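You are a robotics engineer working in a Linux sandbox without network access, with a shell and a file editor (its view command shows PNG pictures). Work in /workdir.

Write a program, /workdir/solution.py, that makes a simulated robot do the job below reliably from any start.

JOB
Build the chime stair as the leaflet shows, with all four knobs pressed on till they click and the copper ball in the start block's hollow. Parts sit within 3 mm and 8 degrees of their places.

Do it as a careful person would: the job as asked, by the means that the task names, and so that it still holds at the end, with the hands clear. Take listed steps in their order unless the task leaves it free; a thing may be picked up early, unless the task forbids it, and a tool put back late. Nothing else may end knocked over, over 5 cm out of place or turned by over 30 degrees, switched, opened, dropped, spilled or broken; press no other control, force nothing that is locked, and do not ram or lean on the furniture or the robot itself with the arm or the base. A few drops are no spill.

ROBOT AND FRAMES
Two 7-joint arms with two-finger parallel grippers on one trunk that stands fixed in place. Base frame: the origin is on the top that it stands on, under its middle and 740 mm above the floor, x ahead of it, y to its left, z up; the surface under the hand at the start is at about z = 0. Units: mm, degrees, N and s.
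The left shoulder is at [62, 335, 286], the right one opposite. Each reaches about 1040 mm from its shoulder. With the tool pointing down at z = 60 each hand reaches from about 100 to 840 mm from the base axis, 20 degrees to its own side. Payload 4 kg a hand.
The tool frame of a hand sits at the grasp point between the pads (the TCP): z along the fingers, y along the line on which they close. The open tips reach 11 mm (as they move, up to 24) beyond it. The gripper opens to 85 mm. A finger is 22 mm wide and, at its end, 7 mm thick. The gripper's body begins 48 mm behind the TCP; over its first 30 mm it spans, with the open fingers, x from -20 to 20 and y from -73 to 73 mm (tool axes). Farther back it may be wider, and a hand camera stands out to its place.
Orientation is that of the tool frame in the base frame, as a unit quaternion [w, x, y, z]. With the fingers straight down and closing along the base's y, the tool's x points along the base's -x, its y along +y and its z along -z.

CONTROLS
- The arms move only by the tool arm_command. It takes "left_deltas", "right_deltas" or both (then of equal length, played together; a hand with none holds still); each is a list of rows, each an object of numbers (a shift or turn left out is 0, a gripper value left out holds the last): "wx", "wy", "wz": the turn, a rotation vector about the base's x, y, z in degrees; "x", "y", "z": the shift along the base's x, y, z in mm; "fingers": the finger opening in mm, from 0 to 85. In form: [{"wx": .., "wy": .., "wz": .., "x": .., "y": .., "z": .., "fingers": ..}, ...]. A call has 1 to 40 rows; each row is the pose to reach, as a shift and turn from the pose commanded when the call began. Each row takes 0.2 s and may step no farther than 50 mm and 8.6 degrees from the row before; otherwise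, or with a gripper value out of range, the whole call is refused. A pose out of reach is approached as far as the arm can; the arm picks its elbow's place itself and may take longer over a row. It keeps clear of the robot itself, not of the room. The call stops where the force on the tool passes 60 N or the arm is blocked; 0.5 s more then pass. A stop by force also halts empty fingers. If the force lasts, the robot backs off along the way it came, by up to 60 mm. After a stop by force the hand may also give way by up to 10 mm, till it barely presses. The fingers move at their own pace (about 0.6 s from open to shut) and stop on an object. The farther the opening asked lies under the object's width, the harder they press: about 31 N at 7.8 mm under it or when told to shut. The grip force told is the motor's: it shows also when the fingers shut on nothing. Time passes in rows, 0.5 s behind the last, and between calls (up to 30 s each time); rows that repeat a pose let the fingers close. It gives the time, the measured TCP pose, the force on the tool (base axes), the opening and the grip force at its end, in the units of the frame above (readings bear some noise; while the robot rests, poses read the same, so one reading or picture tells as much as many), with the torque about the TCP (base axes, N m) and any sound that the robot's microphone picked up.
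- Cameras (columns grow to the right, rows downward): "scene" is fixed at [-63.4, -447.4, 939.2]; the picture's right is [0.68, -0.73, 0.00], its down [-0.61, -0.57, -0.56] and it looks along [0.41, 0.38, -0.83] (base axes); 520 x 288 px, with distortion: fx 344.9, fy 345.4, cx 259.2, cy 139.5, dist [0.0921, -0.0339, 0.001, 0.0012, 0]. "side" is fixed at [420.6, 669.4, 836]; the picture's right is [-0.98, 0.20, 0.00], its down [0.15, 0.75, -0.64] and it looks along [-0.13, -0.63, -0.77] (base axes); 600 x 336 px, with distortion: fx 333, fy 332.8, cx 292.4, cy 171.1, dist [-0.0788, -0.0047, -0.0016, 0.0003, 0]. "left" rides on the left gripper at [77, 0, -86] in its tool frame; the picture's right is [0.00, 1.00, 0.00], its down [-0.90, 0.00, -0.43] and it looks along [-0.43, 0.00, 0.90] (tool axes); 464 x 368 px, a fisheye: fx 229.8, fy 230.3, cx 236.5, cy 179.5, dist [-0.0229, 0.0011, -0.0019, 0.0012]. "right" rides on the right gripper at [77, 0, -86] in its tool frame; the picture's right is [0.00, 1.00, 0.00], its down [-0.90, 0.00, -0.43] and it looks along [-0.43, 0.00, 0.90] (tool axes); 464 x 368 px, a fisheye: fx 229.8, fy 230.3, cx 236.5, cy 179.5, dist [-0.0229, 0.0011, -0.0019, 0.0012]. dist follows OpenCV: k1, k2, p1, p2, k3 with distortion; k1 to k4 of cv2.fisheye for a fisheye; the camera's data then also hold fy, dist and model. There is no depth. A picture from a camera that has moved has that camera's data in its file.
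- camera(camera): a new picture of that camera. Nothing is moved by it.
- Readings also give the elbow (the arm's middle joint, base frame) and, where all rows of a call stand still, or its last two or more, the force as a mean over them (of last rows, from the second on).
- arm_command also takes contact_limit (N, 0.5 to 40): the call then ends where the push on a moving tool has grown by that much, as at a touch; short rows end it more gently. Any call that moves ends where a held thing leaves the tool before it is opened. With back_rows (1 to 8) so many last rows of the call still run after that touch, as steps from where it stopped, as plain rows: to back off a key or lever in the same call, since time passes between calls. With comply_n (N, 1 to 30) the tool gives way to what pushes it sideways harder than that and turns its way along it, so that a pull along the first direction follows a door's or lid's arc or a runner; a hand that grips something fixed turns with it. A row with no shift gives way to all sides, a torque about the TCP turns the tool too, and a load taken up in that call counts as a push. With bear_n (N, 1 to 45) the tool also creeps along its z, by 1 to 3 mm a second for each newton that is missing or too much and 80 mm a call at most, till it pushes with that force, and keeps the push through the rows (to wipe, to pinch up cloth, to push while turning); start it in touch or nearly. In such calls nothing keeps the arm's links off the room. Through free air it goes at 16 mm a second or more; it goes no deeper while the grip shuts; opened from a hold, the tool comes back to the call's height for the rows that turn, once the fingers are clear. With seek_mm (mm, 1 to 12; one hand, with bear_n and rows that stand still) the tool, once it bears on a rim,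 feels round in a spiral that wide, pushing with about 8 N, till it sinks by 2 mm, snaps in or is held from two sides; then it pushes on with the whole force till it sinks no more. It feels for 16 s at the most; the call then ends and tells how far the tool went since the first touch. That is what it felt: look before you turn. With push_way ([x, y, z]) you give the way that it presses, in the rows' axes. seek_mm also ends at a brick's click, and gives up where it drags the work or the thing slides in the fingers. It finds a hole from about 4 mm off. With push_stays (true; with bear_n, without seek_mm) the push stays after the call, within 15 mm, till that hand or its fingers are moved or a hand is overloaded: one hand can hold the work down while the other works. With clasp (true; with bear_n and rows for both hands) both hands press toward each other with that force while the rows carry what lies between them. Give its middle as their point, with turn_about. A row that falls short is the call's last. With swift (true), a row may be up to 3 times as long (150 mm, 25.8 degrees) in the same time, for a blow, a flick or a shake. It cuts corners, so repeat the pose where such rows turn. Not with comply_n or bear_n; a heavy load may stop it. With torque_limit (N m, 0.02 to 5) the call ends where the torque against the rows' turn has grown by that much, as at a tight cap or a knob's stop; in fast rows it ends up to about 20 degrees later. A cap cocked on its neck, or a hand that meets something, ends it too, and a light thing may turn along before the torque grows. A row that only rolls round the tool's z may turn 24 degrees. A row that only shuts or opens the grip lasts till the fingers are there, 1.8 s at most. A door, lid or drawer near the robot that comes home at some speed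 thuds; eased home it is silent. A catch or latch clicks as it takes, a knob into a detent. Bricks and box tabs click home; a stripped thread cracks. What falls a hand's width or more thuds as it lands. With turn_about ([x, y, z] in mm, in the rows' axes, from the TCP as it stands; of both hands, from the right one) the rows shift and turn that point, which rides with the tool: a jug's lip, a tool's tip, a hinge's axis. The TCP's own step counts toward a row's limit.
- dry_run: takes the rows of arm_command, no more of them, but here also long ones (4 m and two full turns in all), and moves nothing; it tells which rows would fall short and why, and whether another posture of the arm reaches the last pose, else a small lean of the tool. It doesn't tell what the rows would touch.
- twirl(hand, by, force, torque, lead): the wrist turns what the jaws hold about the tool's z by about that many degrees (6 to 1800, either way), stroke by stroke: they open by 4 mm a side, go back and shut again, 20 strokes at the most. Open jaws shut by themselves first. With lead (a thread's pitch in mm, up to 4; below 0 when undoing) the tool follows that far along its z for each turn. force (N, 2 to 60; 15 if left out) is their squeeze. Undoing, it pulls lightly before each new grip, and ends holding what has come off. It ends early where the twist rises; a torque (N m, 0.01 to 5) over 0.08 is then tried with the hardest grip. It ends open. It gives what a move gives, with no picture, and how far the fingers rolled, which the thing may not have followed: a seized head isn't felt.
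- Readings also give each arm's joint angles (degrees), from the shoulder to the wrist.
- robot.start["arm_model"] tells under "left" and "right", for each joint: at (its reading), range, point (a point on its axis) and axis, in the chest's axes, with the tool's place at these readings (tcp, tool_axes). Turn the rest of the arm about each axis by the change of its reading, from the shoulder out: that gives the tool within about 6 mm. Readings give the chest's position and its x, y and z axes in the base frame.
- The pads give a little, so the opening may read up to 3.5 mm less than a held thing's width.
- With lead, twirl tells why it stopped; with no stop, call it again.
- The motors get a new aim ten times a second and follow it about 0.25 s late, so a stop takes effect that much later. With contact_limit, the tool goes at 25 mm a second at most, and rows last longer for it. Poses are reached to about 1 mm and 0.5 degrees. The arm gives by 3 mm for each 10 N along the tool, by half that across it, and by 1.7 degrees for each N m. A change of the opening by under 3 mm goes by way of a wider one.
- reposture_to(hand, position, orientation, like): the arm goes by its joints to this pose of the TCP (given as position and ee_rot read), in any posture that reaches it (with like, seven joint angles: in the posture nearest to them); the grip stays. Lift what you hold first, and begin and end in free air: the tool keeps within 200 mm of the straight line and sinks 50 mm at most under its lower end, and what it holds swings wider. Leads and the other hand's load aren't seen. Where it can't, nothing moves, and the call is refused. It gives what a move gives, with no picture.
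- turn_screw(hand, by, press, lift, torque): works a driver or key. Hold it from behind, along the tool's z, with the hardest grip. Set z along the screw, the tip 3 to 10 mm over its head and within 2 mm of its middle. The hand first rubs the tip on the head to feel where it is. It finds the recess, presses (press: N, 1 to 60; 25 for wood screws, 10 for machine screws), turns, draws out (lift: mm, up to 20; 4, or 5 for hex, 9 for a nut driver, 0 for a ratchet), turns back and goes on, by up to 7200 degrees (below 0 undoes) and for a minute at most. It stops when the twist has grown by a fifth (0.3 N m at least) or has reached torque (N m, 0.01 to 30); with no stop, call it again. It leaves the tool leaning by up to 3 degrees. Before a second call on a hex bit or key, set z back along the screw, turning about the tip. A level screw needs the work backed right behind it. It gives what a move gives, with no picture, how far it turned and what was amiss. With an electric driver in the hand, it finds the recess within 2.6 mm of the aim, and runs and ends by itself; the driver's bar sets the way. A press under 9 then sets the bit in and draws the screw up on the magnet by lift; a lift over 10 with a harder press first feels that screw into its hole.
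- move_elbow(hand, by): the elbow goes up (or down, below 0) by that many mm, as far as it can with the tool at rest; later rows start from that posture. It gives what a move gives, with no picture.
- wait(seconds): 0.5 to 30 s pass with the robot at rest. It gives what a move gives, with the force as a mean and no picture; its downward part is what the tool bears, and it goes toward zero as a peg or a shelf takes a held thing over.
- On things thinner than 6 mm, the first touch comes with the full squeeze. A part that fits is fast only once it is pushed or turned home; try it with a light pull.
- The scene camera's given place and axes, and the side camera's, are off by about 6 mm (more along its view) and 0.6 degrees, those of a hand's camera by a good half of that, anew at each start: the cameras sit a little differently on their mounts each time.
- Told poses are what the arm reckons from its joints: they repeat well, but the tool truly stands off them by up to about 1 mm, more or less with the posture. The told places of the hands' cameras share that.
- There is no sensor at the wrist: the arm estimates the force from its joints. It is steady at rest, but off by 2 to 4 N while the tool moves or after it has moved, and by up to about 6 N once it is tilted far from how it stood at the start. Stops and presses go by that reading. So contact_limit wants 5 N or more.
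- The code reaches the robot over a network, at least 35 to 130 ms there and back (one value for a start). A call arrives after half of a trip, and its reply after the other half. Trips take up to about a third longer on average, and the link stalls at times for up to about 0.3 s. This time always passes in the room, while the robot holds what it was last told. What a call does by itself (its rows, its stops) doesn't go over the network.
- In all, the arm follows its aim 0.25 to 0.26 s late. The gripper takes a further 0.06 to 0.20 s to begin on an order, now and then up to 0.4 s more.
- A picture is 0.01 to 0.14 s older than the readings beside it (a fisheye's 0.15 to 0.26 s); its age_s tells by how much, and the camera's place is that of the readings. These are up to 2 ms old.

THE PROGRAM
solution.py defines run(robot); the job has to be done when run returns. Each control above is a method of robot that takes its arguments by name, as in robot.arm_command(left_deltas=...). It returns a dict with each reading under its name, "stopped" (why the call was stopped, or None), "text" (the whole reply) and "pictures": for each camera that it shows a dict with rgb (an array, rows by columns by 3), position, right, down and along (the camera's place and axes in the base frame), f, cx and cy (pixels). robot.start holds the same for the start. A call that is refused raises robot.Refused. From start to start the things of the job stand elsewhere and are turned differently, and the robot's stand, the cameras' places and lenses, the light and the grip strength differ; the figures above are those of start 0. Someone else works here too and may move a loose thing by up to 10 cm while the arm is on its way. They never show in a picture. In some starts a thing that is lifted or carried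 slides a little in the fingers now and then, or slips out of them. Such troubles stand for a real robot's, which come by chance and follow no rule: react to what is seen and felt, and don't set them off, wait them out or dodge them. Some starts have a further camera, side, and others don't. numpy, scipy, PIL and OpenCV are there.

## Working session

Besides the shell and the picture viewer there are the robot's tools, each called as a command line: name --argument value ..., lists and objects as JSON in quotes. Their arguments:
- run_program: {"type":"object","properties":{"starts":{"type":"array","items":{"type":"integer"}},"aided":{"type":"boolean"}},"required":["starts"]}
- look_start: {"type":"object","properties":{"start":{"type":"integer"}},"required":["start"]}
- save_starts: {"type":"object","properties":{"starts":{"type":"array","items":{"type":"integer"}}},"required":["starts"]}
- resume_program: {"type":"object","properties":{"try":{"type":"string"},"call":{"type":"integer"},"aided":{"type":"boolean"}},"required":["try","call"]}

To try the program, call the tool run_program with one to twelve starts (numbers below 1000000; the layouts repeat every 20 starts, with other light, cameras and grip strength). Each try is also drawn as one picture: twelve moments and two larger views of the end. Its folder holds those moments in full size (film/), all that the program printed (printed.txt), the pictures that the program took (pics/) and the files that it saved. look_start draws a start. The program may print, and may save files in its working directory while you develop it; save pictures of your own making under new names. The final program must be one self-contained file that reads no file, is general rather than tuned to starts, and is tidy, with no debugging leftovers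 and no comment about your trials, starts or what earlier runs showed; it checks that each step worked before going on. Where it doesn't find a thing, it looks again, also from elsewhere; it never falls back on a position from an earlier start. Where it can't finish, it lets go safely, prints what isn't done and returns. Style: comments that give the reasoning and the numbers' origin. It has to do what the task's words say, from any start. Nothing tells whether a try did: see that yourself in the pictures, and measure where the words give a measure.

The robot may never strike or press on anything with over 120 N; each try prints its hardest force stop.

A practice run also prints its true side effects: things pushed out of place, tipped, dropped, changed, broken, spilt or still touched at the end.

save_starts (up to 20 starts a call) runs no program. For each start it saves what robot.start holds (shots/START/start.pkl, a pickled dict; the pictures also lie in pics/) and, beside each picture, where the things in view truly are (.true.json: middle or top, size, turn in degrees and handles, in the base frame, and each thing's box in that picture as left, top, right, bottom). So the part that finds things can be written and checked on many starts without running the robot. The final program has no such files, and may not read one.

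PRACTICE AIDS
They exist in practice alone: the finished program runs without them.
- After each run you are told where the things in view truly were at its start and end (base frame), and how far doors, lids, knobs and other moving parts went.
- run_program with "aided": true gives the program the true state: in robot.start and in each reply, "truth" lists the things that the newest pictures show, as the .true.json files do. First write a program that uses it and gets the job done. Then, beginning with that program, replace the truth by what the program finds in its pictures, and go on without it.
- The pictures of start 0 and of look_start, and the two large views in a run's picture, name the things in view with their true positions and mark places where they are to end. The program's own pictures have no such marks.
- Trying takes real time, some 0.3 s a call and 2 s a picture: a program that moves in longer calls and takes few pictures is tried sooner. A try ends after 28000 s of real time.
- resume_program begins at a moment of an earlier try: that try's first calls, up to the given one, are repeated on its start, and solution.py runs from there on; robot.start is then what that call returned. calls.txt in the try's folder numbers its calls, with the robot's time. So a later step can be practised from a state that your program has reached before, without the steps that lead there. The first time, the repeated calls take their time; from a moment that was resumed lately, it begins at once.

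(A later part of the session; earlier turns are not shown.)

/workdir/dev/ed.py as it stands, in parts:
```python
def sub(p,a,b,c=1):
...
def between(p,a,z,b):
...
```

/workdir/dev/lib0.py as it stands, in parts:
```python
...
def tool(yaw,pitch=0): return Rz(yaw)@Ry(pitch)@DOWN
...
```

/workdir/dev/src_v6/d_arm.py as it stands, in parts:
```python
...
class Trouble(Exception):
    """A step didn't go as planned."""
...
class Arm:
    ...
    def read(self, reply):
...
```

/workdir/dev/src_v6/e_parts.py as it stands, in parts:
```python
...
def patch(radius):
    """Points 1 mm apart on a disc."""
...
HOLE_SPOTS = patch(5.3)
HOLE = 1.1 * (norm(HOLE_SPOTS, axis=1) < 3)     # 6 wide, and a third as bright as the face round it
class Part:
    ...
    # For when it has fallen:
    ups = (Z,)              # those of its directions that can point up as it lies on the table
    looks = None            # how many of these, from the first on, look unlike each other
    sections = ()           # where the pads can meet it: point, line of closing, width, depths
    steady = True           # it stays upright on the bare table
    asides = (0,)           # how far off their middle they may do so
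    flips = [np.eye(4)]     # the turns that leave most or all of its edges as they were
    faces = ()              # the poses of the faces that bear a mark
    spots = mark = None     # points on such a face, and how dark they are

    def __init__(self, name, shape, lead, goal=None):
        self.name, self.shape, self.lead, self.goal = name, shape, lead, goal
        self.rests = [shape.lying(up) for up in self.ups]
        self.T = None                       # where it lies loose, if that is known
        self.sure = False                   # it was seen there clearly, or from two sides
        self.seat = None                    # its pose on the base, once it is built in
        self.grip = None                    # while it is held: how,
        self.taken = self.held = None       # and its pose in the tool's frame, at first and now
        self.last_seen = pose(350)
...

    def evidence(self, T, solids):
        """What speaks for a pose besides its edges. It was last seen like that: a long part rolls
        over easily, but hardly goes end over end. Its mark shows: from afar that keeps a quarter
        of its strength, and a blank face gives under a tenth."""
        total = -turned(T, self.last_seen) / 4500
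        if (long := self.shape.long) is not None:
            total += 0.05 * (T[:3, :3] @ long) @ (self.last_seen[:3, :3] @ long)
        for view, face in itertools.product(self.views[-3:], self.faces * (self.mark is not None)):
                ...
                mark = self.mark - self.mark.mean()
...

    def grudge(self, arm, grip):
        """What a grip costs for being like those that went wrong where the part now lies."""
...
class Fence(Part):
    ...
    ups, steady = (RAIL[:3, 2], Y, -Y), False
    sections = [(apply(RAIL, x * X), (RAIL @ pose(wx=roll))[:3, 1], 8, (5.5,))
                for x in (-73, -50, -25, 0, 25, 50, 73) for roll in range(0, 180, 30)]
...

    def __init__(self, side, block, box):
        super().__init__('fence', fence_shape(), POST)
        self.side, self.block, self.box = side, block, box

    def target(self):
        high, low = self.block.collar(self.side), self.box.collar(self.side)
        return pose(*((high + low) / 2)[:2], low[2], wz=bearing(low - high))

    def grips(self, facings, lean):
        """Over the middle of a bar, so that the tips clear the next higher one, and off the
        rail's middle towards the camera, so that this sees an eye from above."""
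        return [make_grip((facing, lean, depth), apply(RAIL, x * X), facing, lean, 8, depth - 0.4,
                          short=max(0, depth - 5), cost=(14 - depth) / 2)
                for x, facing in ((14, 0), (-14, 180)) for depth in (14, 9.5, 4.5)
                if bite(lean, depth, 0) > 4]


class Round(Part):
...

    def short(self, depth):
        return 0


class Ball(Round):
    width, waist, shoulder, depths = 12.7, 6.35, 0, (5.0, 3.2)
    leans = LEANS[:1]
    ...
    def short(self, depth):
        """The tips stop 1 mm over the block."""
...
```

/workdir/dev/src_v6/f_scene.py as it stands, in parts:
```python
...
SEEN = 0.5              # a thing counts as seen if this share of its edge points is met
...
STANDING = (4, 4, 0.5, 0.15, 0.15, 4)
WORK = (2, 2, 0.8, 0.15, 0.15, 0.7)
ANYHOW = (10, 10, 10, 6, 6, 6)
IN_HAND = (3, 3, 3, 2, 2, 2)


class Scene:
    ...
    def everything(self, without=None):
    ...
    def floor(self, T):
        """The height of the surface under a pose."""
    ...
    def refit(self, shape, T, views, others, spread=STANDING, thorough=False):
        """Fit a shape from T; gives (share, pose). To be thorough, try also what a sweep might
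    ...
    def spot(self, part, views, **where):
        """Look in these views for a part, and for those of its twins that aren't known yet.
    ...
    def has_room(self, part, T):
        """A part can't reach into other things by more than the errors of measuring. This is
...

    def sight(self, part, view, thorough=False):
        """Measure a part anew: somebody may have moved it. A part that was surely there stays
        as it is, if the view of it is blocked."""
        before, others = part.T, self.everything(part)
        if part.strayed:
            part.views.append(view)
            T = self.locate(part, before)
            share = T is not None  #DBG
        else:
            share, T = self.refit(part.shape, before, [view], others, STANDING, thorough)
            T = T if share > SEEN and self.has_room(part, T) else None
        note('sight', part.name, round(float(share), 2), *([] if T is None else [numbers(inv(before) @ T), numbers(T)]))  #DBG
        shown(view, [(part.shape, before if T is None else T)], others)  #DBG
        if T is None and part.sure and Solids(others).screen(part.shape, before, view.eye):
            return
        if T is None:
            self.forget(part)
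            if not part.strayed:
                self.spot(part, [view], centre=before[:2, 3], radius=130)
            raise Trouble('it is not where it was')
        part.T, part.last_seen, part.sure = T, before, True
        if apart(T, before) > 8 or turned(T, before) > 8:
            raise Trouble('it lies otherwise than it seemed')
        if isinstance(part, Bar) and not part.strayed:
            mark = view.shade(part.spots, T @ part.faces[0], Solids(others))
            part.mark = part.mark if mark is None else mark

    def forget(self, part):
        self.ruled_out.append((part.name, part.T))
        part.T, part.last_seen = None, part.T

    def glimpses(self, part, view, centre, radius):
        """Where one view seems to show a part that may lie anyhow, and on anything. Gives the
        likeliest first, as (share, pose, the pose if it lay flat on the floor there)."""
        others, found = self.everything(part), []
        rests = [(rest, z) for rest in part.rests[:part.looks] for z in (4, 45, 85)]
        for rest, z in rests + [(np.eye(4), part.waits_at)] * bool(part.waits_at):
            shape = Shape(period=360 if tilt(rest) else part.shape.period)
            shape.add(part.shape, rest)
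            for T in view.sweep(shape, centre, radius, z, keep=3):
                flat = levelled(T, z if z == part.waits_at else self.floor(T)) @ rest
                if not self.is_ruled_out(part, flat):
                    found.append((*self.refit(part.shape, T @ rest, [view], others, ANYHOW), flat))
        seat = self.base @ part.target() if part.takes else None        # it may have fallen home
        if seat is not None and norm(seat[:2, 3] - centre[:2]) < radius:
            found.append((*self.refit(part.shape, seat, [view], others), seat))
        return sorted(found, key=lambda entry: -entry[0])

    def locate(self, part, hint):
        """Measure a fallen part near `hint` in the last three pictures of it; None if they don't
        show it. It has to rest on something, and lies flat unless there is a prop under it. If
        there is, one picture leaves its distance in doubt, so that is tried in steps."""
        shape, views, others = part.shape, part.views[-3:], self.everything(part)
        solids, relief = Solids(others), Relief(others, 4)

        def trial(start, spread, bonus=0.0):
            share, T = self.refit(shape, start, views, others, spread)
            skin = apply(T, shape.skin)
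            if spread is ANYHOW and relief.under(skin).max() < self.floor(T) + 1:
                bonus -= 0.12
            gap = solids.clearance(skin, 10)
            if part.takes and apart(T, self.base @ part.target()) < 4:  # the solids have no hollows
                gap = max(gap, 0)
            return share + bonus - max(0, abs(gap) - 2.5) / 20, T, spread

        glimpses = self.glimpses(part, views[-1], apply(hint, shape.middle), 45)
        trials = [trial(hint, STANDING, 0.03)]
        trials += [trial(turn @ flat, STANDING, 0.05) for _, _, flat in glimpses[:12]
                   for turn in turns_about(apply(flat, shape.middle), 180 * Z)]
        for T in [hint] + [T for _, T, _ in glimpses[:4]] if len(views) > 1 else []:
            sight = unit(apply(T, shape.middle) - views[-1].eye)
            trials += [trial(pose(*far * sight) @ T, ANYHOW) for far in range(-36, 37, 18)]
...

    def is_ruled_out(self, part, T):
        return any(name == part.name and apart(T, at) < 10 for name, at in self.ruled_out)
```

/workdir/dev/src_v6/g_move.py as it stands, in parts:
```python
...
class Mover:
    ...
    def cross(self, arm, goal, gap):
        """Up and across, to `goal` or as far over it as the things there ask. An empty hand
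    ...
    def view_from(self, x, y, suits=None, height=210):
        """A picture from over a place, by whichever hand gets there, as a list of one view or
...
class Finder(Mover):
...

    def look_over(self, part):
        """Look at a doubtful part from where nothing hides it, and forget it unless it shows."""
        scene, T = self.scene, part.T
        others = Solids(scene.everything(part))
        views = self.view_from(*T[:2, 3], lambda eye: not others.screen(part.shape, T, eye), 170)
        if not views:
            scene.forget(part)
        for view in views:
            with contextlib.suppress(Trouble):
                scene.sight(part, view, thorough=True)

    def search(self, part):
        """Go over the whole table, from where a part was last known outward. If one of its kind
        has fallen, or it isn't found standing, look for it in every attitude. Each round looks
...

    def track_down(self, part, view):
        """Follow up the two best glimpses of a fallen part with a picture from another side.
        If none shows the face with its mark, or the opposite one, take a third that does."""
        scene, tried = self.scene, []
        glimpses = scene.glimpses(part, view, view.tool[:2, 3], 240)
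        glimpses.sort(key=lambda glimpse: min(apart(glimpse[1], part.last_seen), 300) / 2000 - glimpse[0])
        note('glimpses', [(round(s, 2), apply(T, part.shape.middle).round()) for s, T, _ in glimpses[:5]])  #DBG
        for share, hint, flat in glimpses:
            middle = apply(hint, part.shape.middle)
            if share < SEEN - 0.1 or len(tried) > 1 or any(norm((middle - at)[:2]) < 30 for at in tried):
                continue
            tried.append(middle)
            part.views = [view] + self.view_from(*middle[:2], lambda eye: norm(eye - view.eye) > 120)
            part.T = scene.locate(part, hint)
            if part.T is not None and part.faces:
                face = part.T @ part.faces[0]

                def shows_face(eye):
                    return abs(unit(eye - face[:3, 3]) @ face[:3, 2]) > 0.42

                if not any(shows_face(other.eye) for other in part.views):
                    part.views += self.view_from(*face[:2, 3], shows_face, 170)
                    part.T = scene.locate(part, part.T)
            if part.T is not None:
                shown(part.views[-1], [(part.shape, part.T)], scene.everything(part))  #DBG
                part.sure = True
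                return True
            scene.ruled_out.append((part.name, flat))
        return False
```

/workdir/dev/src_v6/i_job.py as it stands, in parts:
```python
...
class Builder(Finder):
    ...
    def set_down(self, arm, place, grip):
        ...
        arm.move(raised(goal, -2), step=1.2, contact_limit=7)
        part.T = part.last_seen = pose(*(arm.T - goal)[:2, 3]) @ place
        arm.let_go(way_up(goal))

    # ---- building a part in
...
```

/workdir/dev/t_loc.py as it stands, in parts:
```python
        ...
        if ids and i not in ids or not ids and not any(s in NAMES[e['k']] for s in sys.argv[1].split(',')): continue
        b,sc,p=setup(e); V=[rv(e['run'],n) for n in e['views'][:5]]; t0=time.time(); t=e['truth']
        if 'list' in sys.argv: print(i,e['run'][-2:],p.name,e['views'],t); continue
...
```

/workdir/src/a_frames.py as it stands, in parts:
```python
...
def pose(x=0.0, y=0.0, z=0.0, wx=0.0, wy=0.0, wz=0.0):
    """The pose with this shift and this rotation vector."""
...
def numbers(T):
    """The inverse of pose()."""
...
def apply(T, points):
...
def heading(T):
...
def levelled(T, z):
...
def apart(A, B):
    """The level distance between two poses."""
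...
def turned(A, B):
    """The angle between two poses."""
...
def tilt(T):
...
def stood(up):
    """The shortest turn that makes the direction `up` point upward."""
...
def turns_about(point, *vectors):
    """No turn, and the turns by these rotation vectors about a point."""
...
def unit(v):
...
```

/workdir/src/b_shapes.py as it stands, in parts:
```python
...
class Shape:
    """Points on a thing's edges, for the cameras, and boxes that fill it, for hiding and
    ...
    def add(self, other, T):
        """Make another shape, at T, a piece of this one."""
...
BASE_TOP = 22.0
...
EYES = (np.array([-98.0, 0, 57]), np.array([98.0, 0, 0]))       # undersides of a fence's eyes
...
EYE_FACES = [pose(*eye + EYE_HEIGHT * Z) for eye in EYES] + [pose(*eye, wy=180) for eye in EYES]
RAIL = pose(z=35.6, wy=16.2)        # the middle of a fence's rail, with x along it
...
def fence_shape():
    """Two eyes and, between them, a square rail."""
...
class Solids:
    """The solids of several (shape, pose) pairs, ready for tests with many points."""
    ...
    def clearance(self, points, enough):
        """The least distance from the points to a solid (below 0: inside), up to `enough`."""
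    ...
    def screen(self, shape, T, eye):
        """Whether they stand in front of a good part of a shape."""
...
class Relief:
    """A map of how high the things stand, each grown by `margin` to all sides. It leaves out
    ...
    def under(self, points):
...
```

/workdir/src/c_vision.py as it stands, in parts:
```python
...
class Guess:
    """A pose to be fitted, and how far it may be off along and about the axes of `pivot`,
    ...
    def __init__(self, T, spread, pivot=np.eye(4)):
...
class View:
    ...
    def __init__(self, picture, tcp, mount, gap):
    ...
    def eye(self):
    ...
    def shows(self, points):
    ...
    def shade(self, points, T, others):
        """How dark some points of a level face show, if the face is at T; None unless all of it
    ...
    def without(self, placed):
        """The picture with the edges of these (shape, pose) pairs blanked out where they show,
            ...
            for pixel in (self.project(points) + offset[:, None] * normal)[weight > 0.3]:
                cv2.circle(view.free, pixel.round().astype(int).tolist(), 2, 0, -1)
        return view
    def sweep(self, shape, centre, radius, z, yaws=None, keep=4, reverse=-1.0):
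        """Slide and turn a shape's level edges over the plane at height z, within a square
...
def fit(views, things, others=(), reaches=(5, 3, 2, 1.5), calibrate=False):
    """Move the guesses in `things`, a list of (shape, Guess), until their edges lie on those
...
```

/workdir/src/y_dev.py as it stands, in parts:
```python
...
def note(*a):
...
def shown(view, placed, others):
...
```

```bash
cd /workdir; export OMP_NUM_THREADS=1 OPENBLAS_NUM_THREADS=1; python3 - <<'E'
exec(open('dev/ed.py').read())
sub('c_vision.py','.tolist(), 2, 0, -1)','.tolist(), 3, 0, -1)')
# parts
sub('e_parts.py','''    spots = mark = None     # points on such a face, and how dark they are
''','''    spots = mark = None     # points on such a face, and how dark they are
    mark_weight = 1.0
''')
between('e_parts.py','    def evidence(self, T, solids):','    def grudge(','''    def evidence(self, T, views, others):
        """What speaks for a pose besides its edges. It was last seen like that: a long part rolls
        over easily, but hardly goes end over end. Its mark shows: from afar that keeps a quarter
        of its strength, and a blank face gives under a tenth."""
        total, solids = -turned(T, self.last_seen) / 4500, Solids(others)
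        if (long := self.shape.long) is not None:
            total += 0.05 * (T[:3, :3] @ long) @ (self.last_seen[:3, :3] @ long)
        for view, face in itertools.product(views, self.faces * (self.mark is not None)):
            shades = [view.shade(self.spots + shift, T @ face, solids) for shift in patch(1.5)]
            if all(shade is not None for shade in shades):
                mark, far = self.mark - self.mark.mean(), norm(view.eye - (T @ face)[:3, 3])
                strength = (np.array(shades) @ mark).max() / (mark @ mark)
                total += self.mark_weight * (strength - 0.15) * (200 / far) ** 2
        return total

    def alike(self, T):
        """Of the poses that look just like T, the nearest to that in which it was last seen."""
        return T

''')
between('e_parts.py','''    sections = [(apply(RAIL, x * X), (RAIL''','''    def __init__(self, side, block, box):''','''    sections = [(apply(RAIL, x * X), line, 8, (5.5,))
                for x in (-73, -50, -25, 0, 25, 50, 73) for line in RAIL[:3, 1:3].T]
    sections += [(eye + 7 * Z, line, 14, (5.5, 3)) for eye in EYES for line in (Y, Z)]
    flips = [RAIL @ pose(wx=roll) @ inv(RAIL) for roll in range(0, 360, 90)]
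    faces, spots, mark = EYE_FACES, HOLE_SPOTS, HOLE
    mark_weight = 0.04      # the holes look alike from above and from below

''')
sub('e_parts.py','''        self.side, self.block, self.box = side, block, box

    def target(self):
        high, low''','''        self.side, self.block, self.box = side, block, box
        self.eyes = fence_shape()
        self.eyes.edges = self.eyes.edges[np.abs(self.eyes.edges[:, 0]) > 90]

    def evidence(self, T, views, others):
        """Only the eyes tell on which side the rail lies, so their edges count once more."""
        share, = fit(views, [(self.eyes, Guess(T, [0.1] * 6))], others, reaches=(1.5,))
        return share + super().evidence(T, views, others)

    def alike(self, T):
        return T @ RAIL @ pose(wy=180 * (T[:3, 0] @ self.last_seen[:3, 0] < 0)) @ inv(RAIL)

    def target(self):
        high, low''')
sub('e_parts.py','''    def short(self, depth):
        return 0
''','''    def short(self, depth):
        return 0

    def alike(self, T):
        return T @ pose(wz=heading(inv(T) @ self.last_seen))
''')
# scene
sub('f_scene.py','''ANYHOW = (10, 10, 10, 6, 6, 6)
''','''ANYHOW = (10, 10, 10, 6, 6, 6)
LEVEL = (4, 4, 6, 0.15, 0.15, 4)
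CLOSE = (1, 1, 1, 1, 1, 1)
''')
between('f_scene.py','    def sight(self, part, view','    def forget(self','''    def sight(self, part, view, thorough=False):
        """Measure a part anew: somebody may have moved it, so the newest picture has the last
        word. A part that was surely there stays as it is, if the view of it is blocked."""
        before, others = part.T, self.everything(part)
        if part.strayed:
            part.views.append(view.without(others))
            T = self.locate(part, before)
            share, T = (0, T) if T is None else self.refit(part.shape, T, [view], others, CLOSE)
            seen = share > SEEN - 0.1
        else:
            share, T = self.refit(part.shape, before, [view], others, STANDING, thorough)
            seen = share > SEEN and self.has_room(part, T)
        note('sight', part.name, round(float(share), 2), *([numbers(inv(before) @ T), numbers(T)] if seen else []))  #DBG
        shown(view, [(part.shape, T if seen else before)], others)  #DBG
        if not seen and part.sure and Solids(others).screen(part.shape, before, view.eye):
            return
        if not seen:
            self.forget(part)
            if not part.strayed:
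                self.spot(part, [view], centre=before[:2, 3], radius=130)
            raise Trouble('it is not where it was')
        part.T, part.last_seen, part.sure = T, T, True
        if norm(apply(T - before, part.shape.middle)) > 10 or turned(T, before) > 15:
            raise Trouble('it lies otherwise than it seemed')
        if isinstance(part, Bar) and not part.strayed:
            mark = view.shade(part.spots, T @ part.faces[0], Solids(others))
            part.mark = part.mark if mark is None else mark

''')
between('f_scene.py','    def glimpses(self','    def is_ruled_out(','''    def glimpses(self, part, view, centre, radius):
        """Where one view seems to show a part that may lie anyhow, and on anything, which may
        reverse its contrast. Gives the likeliest first, as (share, pose, the pose if it lay flat
        on the floor there)."""
        others, found = self.everything(part), []
        rests = [(rest, z) for rest in part.rests[:part.looks] for z in (4, BASE_TOP, 45, 85)]
        for rest, z in rests + [(np.eye(4), part.waits_at)] * bool(part.waits_at):
            shape = Shape(period=360 if tilt(rest) else part.shape.period)
            shape.add(part.shape, rest)
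            for T in view.sweep(shape, centre, radius, z, reverse=0.6):
                flat = levelled(T, z if z == part.waits_at else self.floor(T)) @ rest
                if not self.is_ruled_out(part, flat):
                    found.append((*self.refit(part.shape, T @ rest, [view], others, ANYHOW), flat))
        seat = self.base @ part.target() if part.takes else None        # it may have fallen home
        if seat is not None and norm(seat[:2, 3] - centre[:2]) < radius:
            found.append((*self.refit(part.shape, seat, [view], others), seat))
        return sorted(found, key=lambda entry: -entry[0])

    def locate(self, part, hint):
        """Measure a fallen part near `hint` in the pictures of it; None if they don't show it.
        It has to rest on something, and lies flat unless there is a prop under it. If there is,
        one picture leaves its distance in doubt, so that is tried in steps."""
        shape, others = part.shape, self.everything(part)
        views = part.views[:3] + part.views[3:][-2:]
        solids, relief = Solids(others), Relief(others, 4)

        def trial(start, spread, bonus=0.0):
            share, T = self.refit(shape, start, views, others, spread)
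            skin = apply(T, shape.skin)
            if spread is ANYHOW and relief.under(skin).max() < self.floor(T) + 1:
                bonus -= 0.12
            gap, core = solids.clearance(skin, 10), solids.clearance(skin.mean(0)[None], 0)
            if part.takes and apart(T, self.base @ part.target()) < 4:  # the solids have no hollows
                gap, core = max(gap, 0), 0
            return share + bonus - max(0, abs(gap) - 2.5) / 20 - (core < -1.5), T, spread

        glimpses = self.glimpses(part, views[-1], apply(hint, shape.middle), 45)
        trials = [trial(hint, STANDING, 0.03)]
        trials += [trial(turn @ flat, STANDING, 0.05) for _, _, flat in glimpses[:12]
                   for turn in turns_about(apply(flat, shape.middle), 180 * Z)]
        for T in [hint] + [T for _, T, _ in glimpses[:4]] if len(views) > 1 else []:
            sight = unit(apply(T, shape.middle) - views[-1].eye)
            trials += [trial(pose(*far * sight) @ T, ANYHOW) for far in range(-36, 37, 18)]
        # It may as well lie flat on something else. A knob is too small for a sweep to tell how.
        T = max(trials, key=by_first)[1]
        starts = [stood(T[:3, :3] @ up) @ T for up in part.ups if T[2, :3] @ up > 0.94][:1]
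        if isinstance(part, Knob):
            starts = [pose(wz=yaw) @ rest for rest in part.rests[:2] for yaw in range(0, 180, 30)]
        trials += [trial(pose(*apply(T - start, shape.middle)) @ start, LEVEL, 0.04)
                   for start in starts]
        share, T, spread = max(trials, key=by_first)
        note('locate', part.name, round(share, 2), apply(T, shape.middle), round(tilt(T)), spread)  #DBG
        if share < SEEN:
            return None
        trials = [trial(part.alike(T @ flip), spread) for flip in part.flips]
        note('flips', [(round(s, 2), round(part.evidence(T, views, others), 2), round(tilt(T))) for s, T, _ in trials])  #DBG
        return max(trials, key=lambda entry: entry[0] + part.evidence(entry[1], views, others))[1]

''')
between('g_move.py','    def look_over(self, part):','    def search(self','''    def look_over(self, part):
        """Look at a doubtful part from where nothing hides it, and forget it unless it shows."""
        scene, T = self.scene, part.T
        others = Solids(scene.everything(part))
        views = self.view_from(*apply(T, part.shape.middle)[:2],
                               lambda eye: not others.screen(part.shape, T, eye), 170)
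        if not views or part.strayed and not self.examine(part, T, views[0]):
            scene.forget(part)
        elif not part.strayed:
            with contextlib.suppress(Trouble):
                scene.sight(part, views[0], thorough=True)

''')
between('g_move.py','    def track_down(self, part, view):',None,'''    def track_down(self, part, view):
        """Follow up the two best glimpses of a fallen part, those near where it fell first."""
        scene, tried = self.scene, []
        glimpses = scene.glimpses(part, view.without(scene.everything()), view.tool[:2, 3], 240)
        glimpses.sort(key=lambda entry: min(apart(entry[1], part.last_seen), 300) / 2000 - entry[0])
        note('glimpses', [(round(s, 2), apply(T, part.shape.middle).round()) for s, T, _ in glimpses[:5]])  #DBG
        for share, hint, flat in glimpses:
            middle = pose(*apply(hint, part.shape.middle))
            if share > SEEN - 0.1 and len(tried) < 2 and all(apart(middle, T) > 30 for T in tried):
                if self.examine(part, hint, view):
                    return True
                tried.append(middle)
                scene.ruled_out.append((part.name, flat))
        return False

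    def examine(self, part, hint, view):
        """Locate a fallen part in this view and in one from another side: for a long part, from
        across its length. If neither shows the face with its mark, or the opposite one, take a
        third that does. Tells whether it is there."""
        scene, shape = self.scene, part.shape
        others, middle = scene.everything(part), apply(hint, shape.middle)
        axis = unit(view.eye - middle) if shape.long is None else hint[:3, :3] @ shape.long
        views = [view] + self.view_from(
            *middle[:2], lambda eye: norm(np.cross(eye - view.eye, axis)) > 110)
        part.views = [view.without(others) for view in views]
        T = scene.locate(part, hint)
        if T is not None and part.faces:
            face = T @ part.faces[0]

            def shows_face(eye):
                return abs(unit(eye - face[:3, 3]) @ face[:3, 2]) > 0.42

            if not any(shows_face(view.eye) for view in views):
                views = self.view_from(*face[:2, 3], shows_face, 170)
                part.views += [view.without(others) for view in views]
                T = scene.locate(part, T)
        if T is not None:
            shown(part.views[-1], [(shape, T)], others)  #DBG
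            part.T, part.last_seen, part.sure = T, T, True
        return T is not None

''')
sub('i_job.py','''        part.T = part.last_seen = pose(*(arm.T - goal)[:2, 3]) @ place
''','''        part.T = part.last_seen = pose(*(arm.T - goal)[:2, 3]) @ place
        part.sure = not part.strayed
''')
s=open('dev/t_loc.py').read().replace("V=[rv(e['run'],n) for n in e['views'][:5]]; t0","V=[rv(e['run'],n).without(sc.everything()) for n in e['views'][:5]]; t0"); open('dev/t_loc.py','w').write(s)
E
grep -n "^def apply" -A2 src/a_frames.py; (python3 dev/t_loc.py stringer,knob,ball > /tmp/n1.txt 2>&1 &) ; python3 dev/t_loc.py fence > /tmp/n2.txt 2>&1; cat /tmp/n2.txt /tmp/n1.txt
```

```text
45:def apply(T, points):
46-    return np.asarray(points, float) @ T[:3, :3].T + T[:3, 3]
47-
5 61 fence v89 ([321, -30, 73], 3) rank 1/0.78: | ok 1.2/4/3 | ok 1.1/4/3 | ok 0.5/0/1 16s
9 64 fence v73 ([392, -378, 13], 17) rank 0/0.85: | ok 1.0/1/2 | ok 1.0/1/2 | ok 1.1/1/2 | ok 1.3/1/2 21s
10 64 fence v83 ([440, -144, 9], 17) rank 0/0.89: | ok 1.1/1/2 | ok 1.0/1/2 | ok 1.1/1/2 | ok 1.2/1/2 20s
19 65 fence v96 ([267, -168, 49], 86) rank 0/0.87: | ok 2.0/3/0 | ok 1.8/12/0 | ok 1.3/7/0 | ok 1.3/7/0 19s
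39 69 fence v137 ([314, -79, 14], 88) rank 0/0.85: | ok 0.8/11/0 | ok 0.5/7/0 | ok 0.5/7/0 | ok 0.6/7/0 19s
58 74 fence v94 ([275, -31, 73], 86) rank 0/0.65: | ok 1.0/9/0 | ok 1.0/9/0 | ok 0.8/9/0 | ok 1.0/9/0 18s
61 75 fence v90 ([240, 75, 72], 4) rank 0/0.82: | ok 0.7/1/0 | ok 0.8/1/0 | ok 0.9/1/0 | ok 0.8/1/0 20s
62 75 fence v101 ([303, -60, 14], 167) rank 0/0.92: | ok 0.4/0/1 | ok 0.6/0/1 | ok 0.9/0/1 | ok 0.6/0/1 20s
63 75 fence v129 ([300, -62, 14], 167) rank 0/0.83: | BAD 7.9/151/0 | ok 0.5/0/0 | ok 0.6/0/0 | ok 0.6/0/0 18s
0 60 stringer v17 ([380, 185, 24], 91) rank 0/0.77: | ok 1.6/1/0 | ok 1.6/1/0 | ok 1.7/1/0 15s
6 61 knob v106 ([357, 61, 94], 0) rank 23/0.00: | BAD 41.3/90/0 | BAD 0.7/180/0 | BAD 1.1/180/0 | BAD 1.2/180/0 8s
7 61 knob v128 ([523, -274, 7], 0) rank 29/0.11: | LOST 1s
8 64 ball v64 ([122, -89, 6], 88) rank 0/0.75: | ok 1.1/0/0 | ok 1.1/0/0 | ok 1.0/0/0 3s
11 64 knob v101 ([335, -394, 11], 0) rank 0/0.75: | ok 1.2/0/0 | ok 1.3/0/0 4s
12 64 knob v104 ([355, -393, 11], 0) rank 0/0.75: | ok 1.2/0/0 | ok 1.1/0/0 | ok 1.2/0/0 4s
13 65 stringer v14 ([375, 97, 46], 6) rank 0/0.77: | ok 0.7/0/0 | ok 0.4/0/0 10s
14 65 stringer v17 ([378, 80, 45], 5) rank 0/0.80: | ok 0.2/0/0 | ok 0.5/0/0 | ok 0.5/0/0 11s
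20 66 stringer v14 ([330, 122, 54], 9) rank 0/0.74: | ok 0.9/1/0 | ok 1.5/0/0 | ok 0.4/0/0 | ok 0.6/0/0 17s
28 67 knob v96 ([456, -70, 29], 0) rank 3/0.58: | ok 1.2/0/0 | ok 1.2/0/0 | ok 1.1/0/0 | ok 1.0/0/0 7s
29 67 knob v108 ([347, -137, 7], 0) rank 0/0.75: | ok 0.9/0/0 1s
30 67 knob v114 ([425, -182, 7], 0) rank 0/0.75: | ok 1.0/0/0 | ok 1.0/0/0 | ok 1.1/0/0 5s
31 69 stringer v17 ([276, 238, 10], 84) rank 0/0.73: | ok 1.2/0/0 | ok 1.2/0/0 | ok 1.2/0/0 | ok 1.2/0/0 16s
40 70 stringer v19 ([383, 212, 60], 0) rank 27/0.18: | ok 0.7/0/0 | ok 0.7/0/0 | ok 0.7/0/0 | ok 0.7/0/0 17s
43 70 knob v119 ([480, 172, 7], 0) rank 0/0.80: | ok 0.7/0/0 | ok 0.4/0/0 | ok 0.6/0/0 6s
44 70 knob v127 ([332, -243, 11], 0) rank None/0.00: 2s
45 72 stringer v19 ([370, 4, 60], 0) rank 0/0.70: | ok 0.5/0/0 | ok 0.4/0/0 | ok 0.4/0/0 | ok 0.4/0/0 17s
48 72 knob v125 ([247, -477, 7], 0) rank None/0.00: 2s
49 72 knob v130 ([242, -492, 7], 0) rank None/0.00: 0s
50 73 stringer v15 ([289, 119, 9], 106) rank 0/0.72: | ok 1.5/1/0 | ok 1.7/1/0 | ok 1.6/1/0 | ok 1.6/1/0 17s
```

```bash
cd /workdir && ls && wc -l src/*.py && ls tries 2>/dev/null | tail -5
```

```text
dev
pics
runs
shots
solution.py
src
start0
tools_show.py
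   106 src/a_frames.py
   446 src/b_shapes.py
   274 src/c_vision.py
   186 src/d_arm.py
   283 src/e_parts.py
   237 src/f_scene.py
   304 src/g_move.py
   213 src/h_plan.py
   307 src/i_job.py
    63 src/y_dev.py
  2419 total
```

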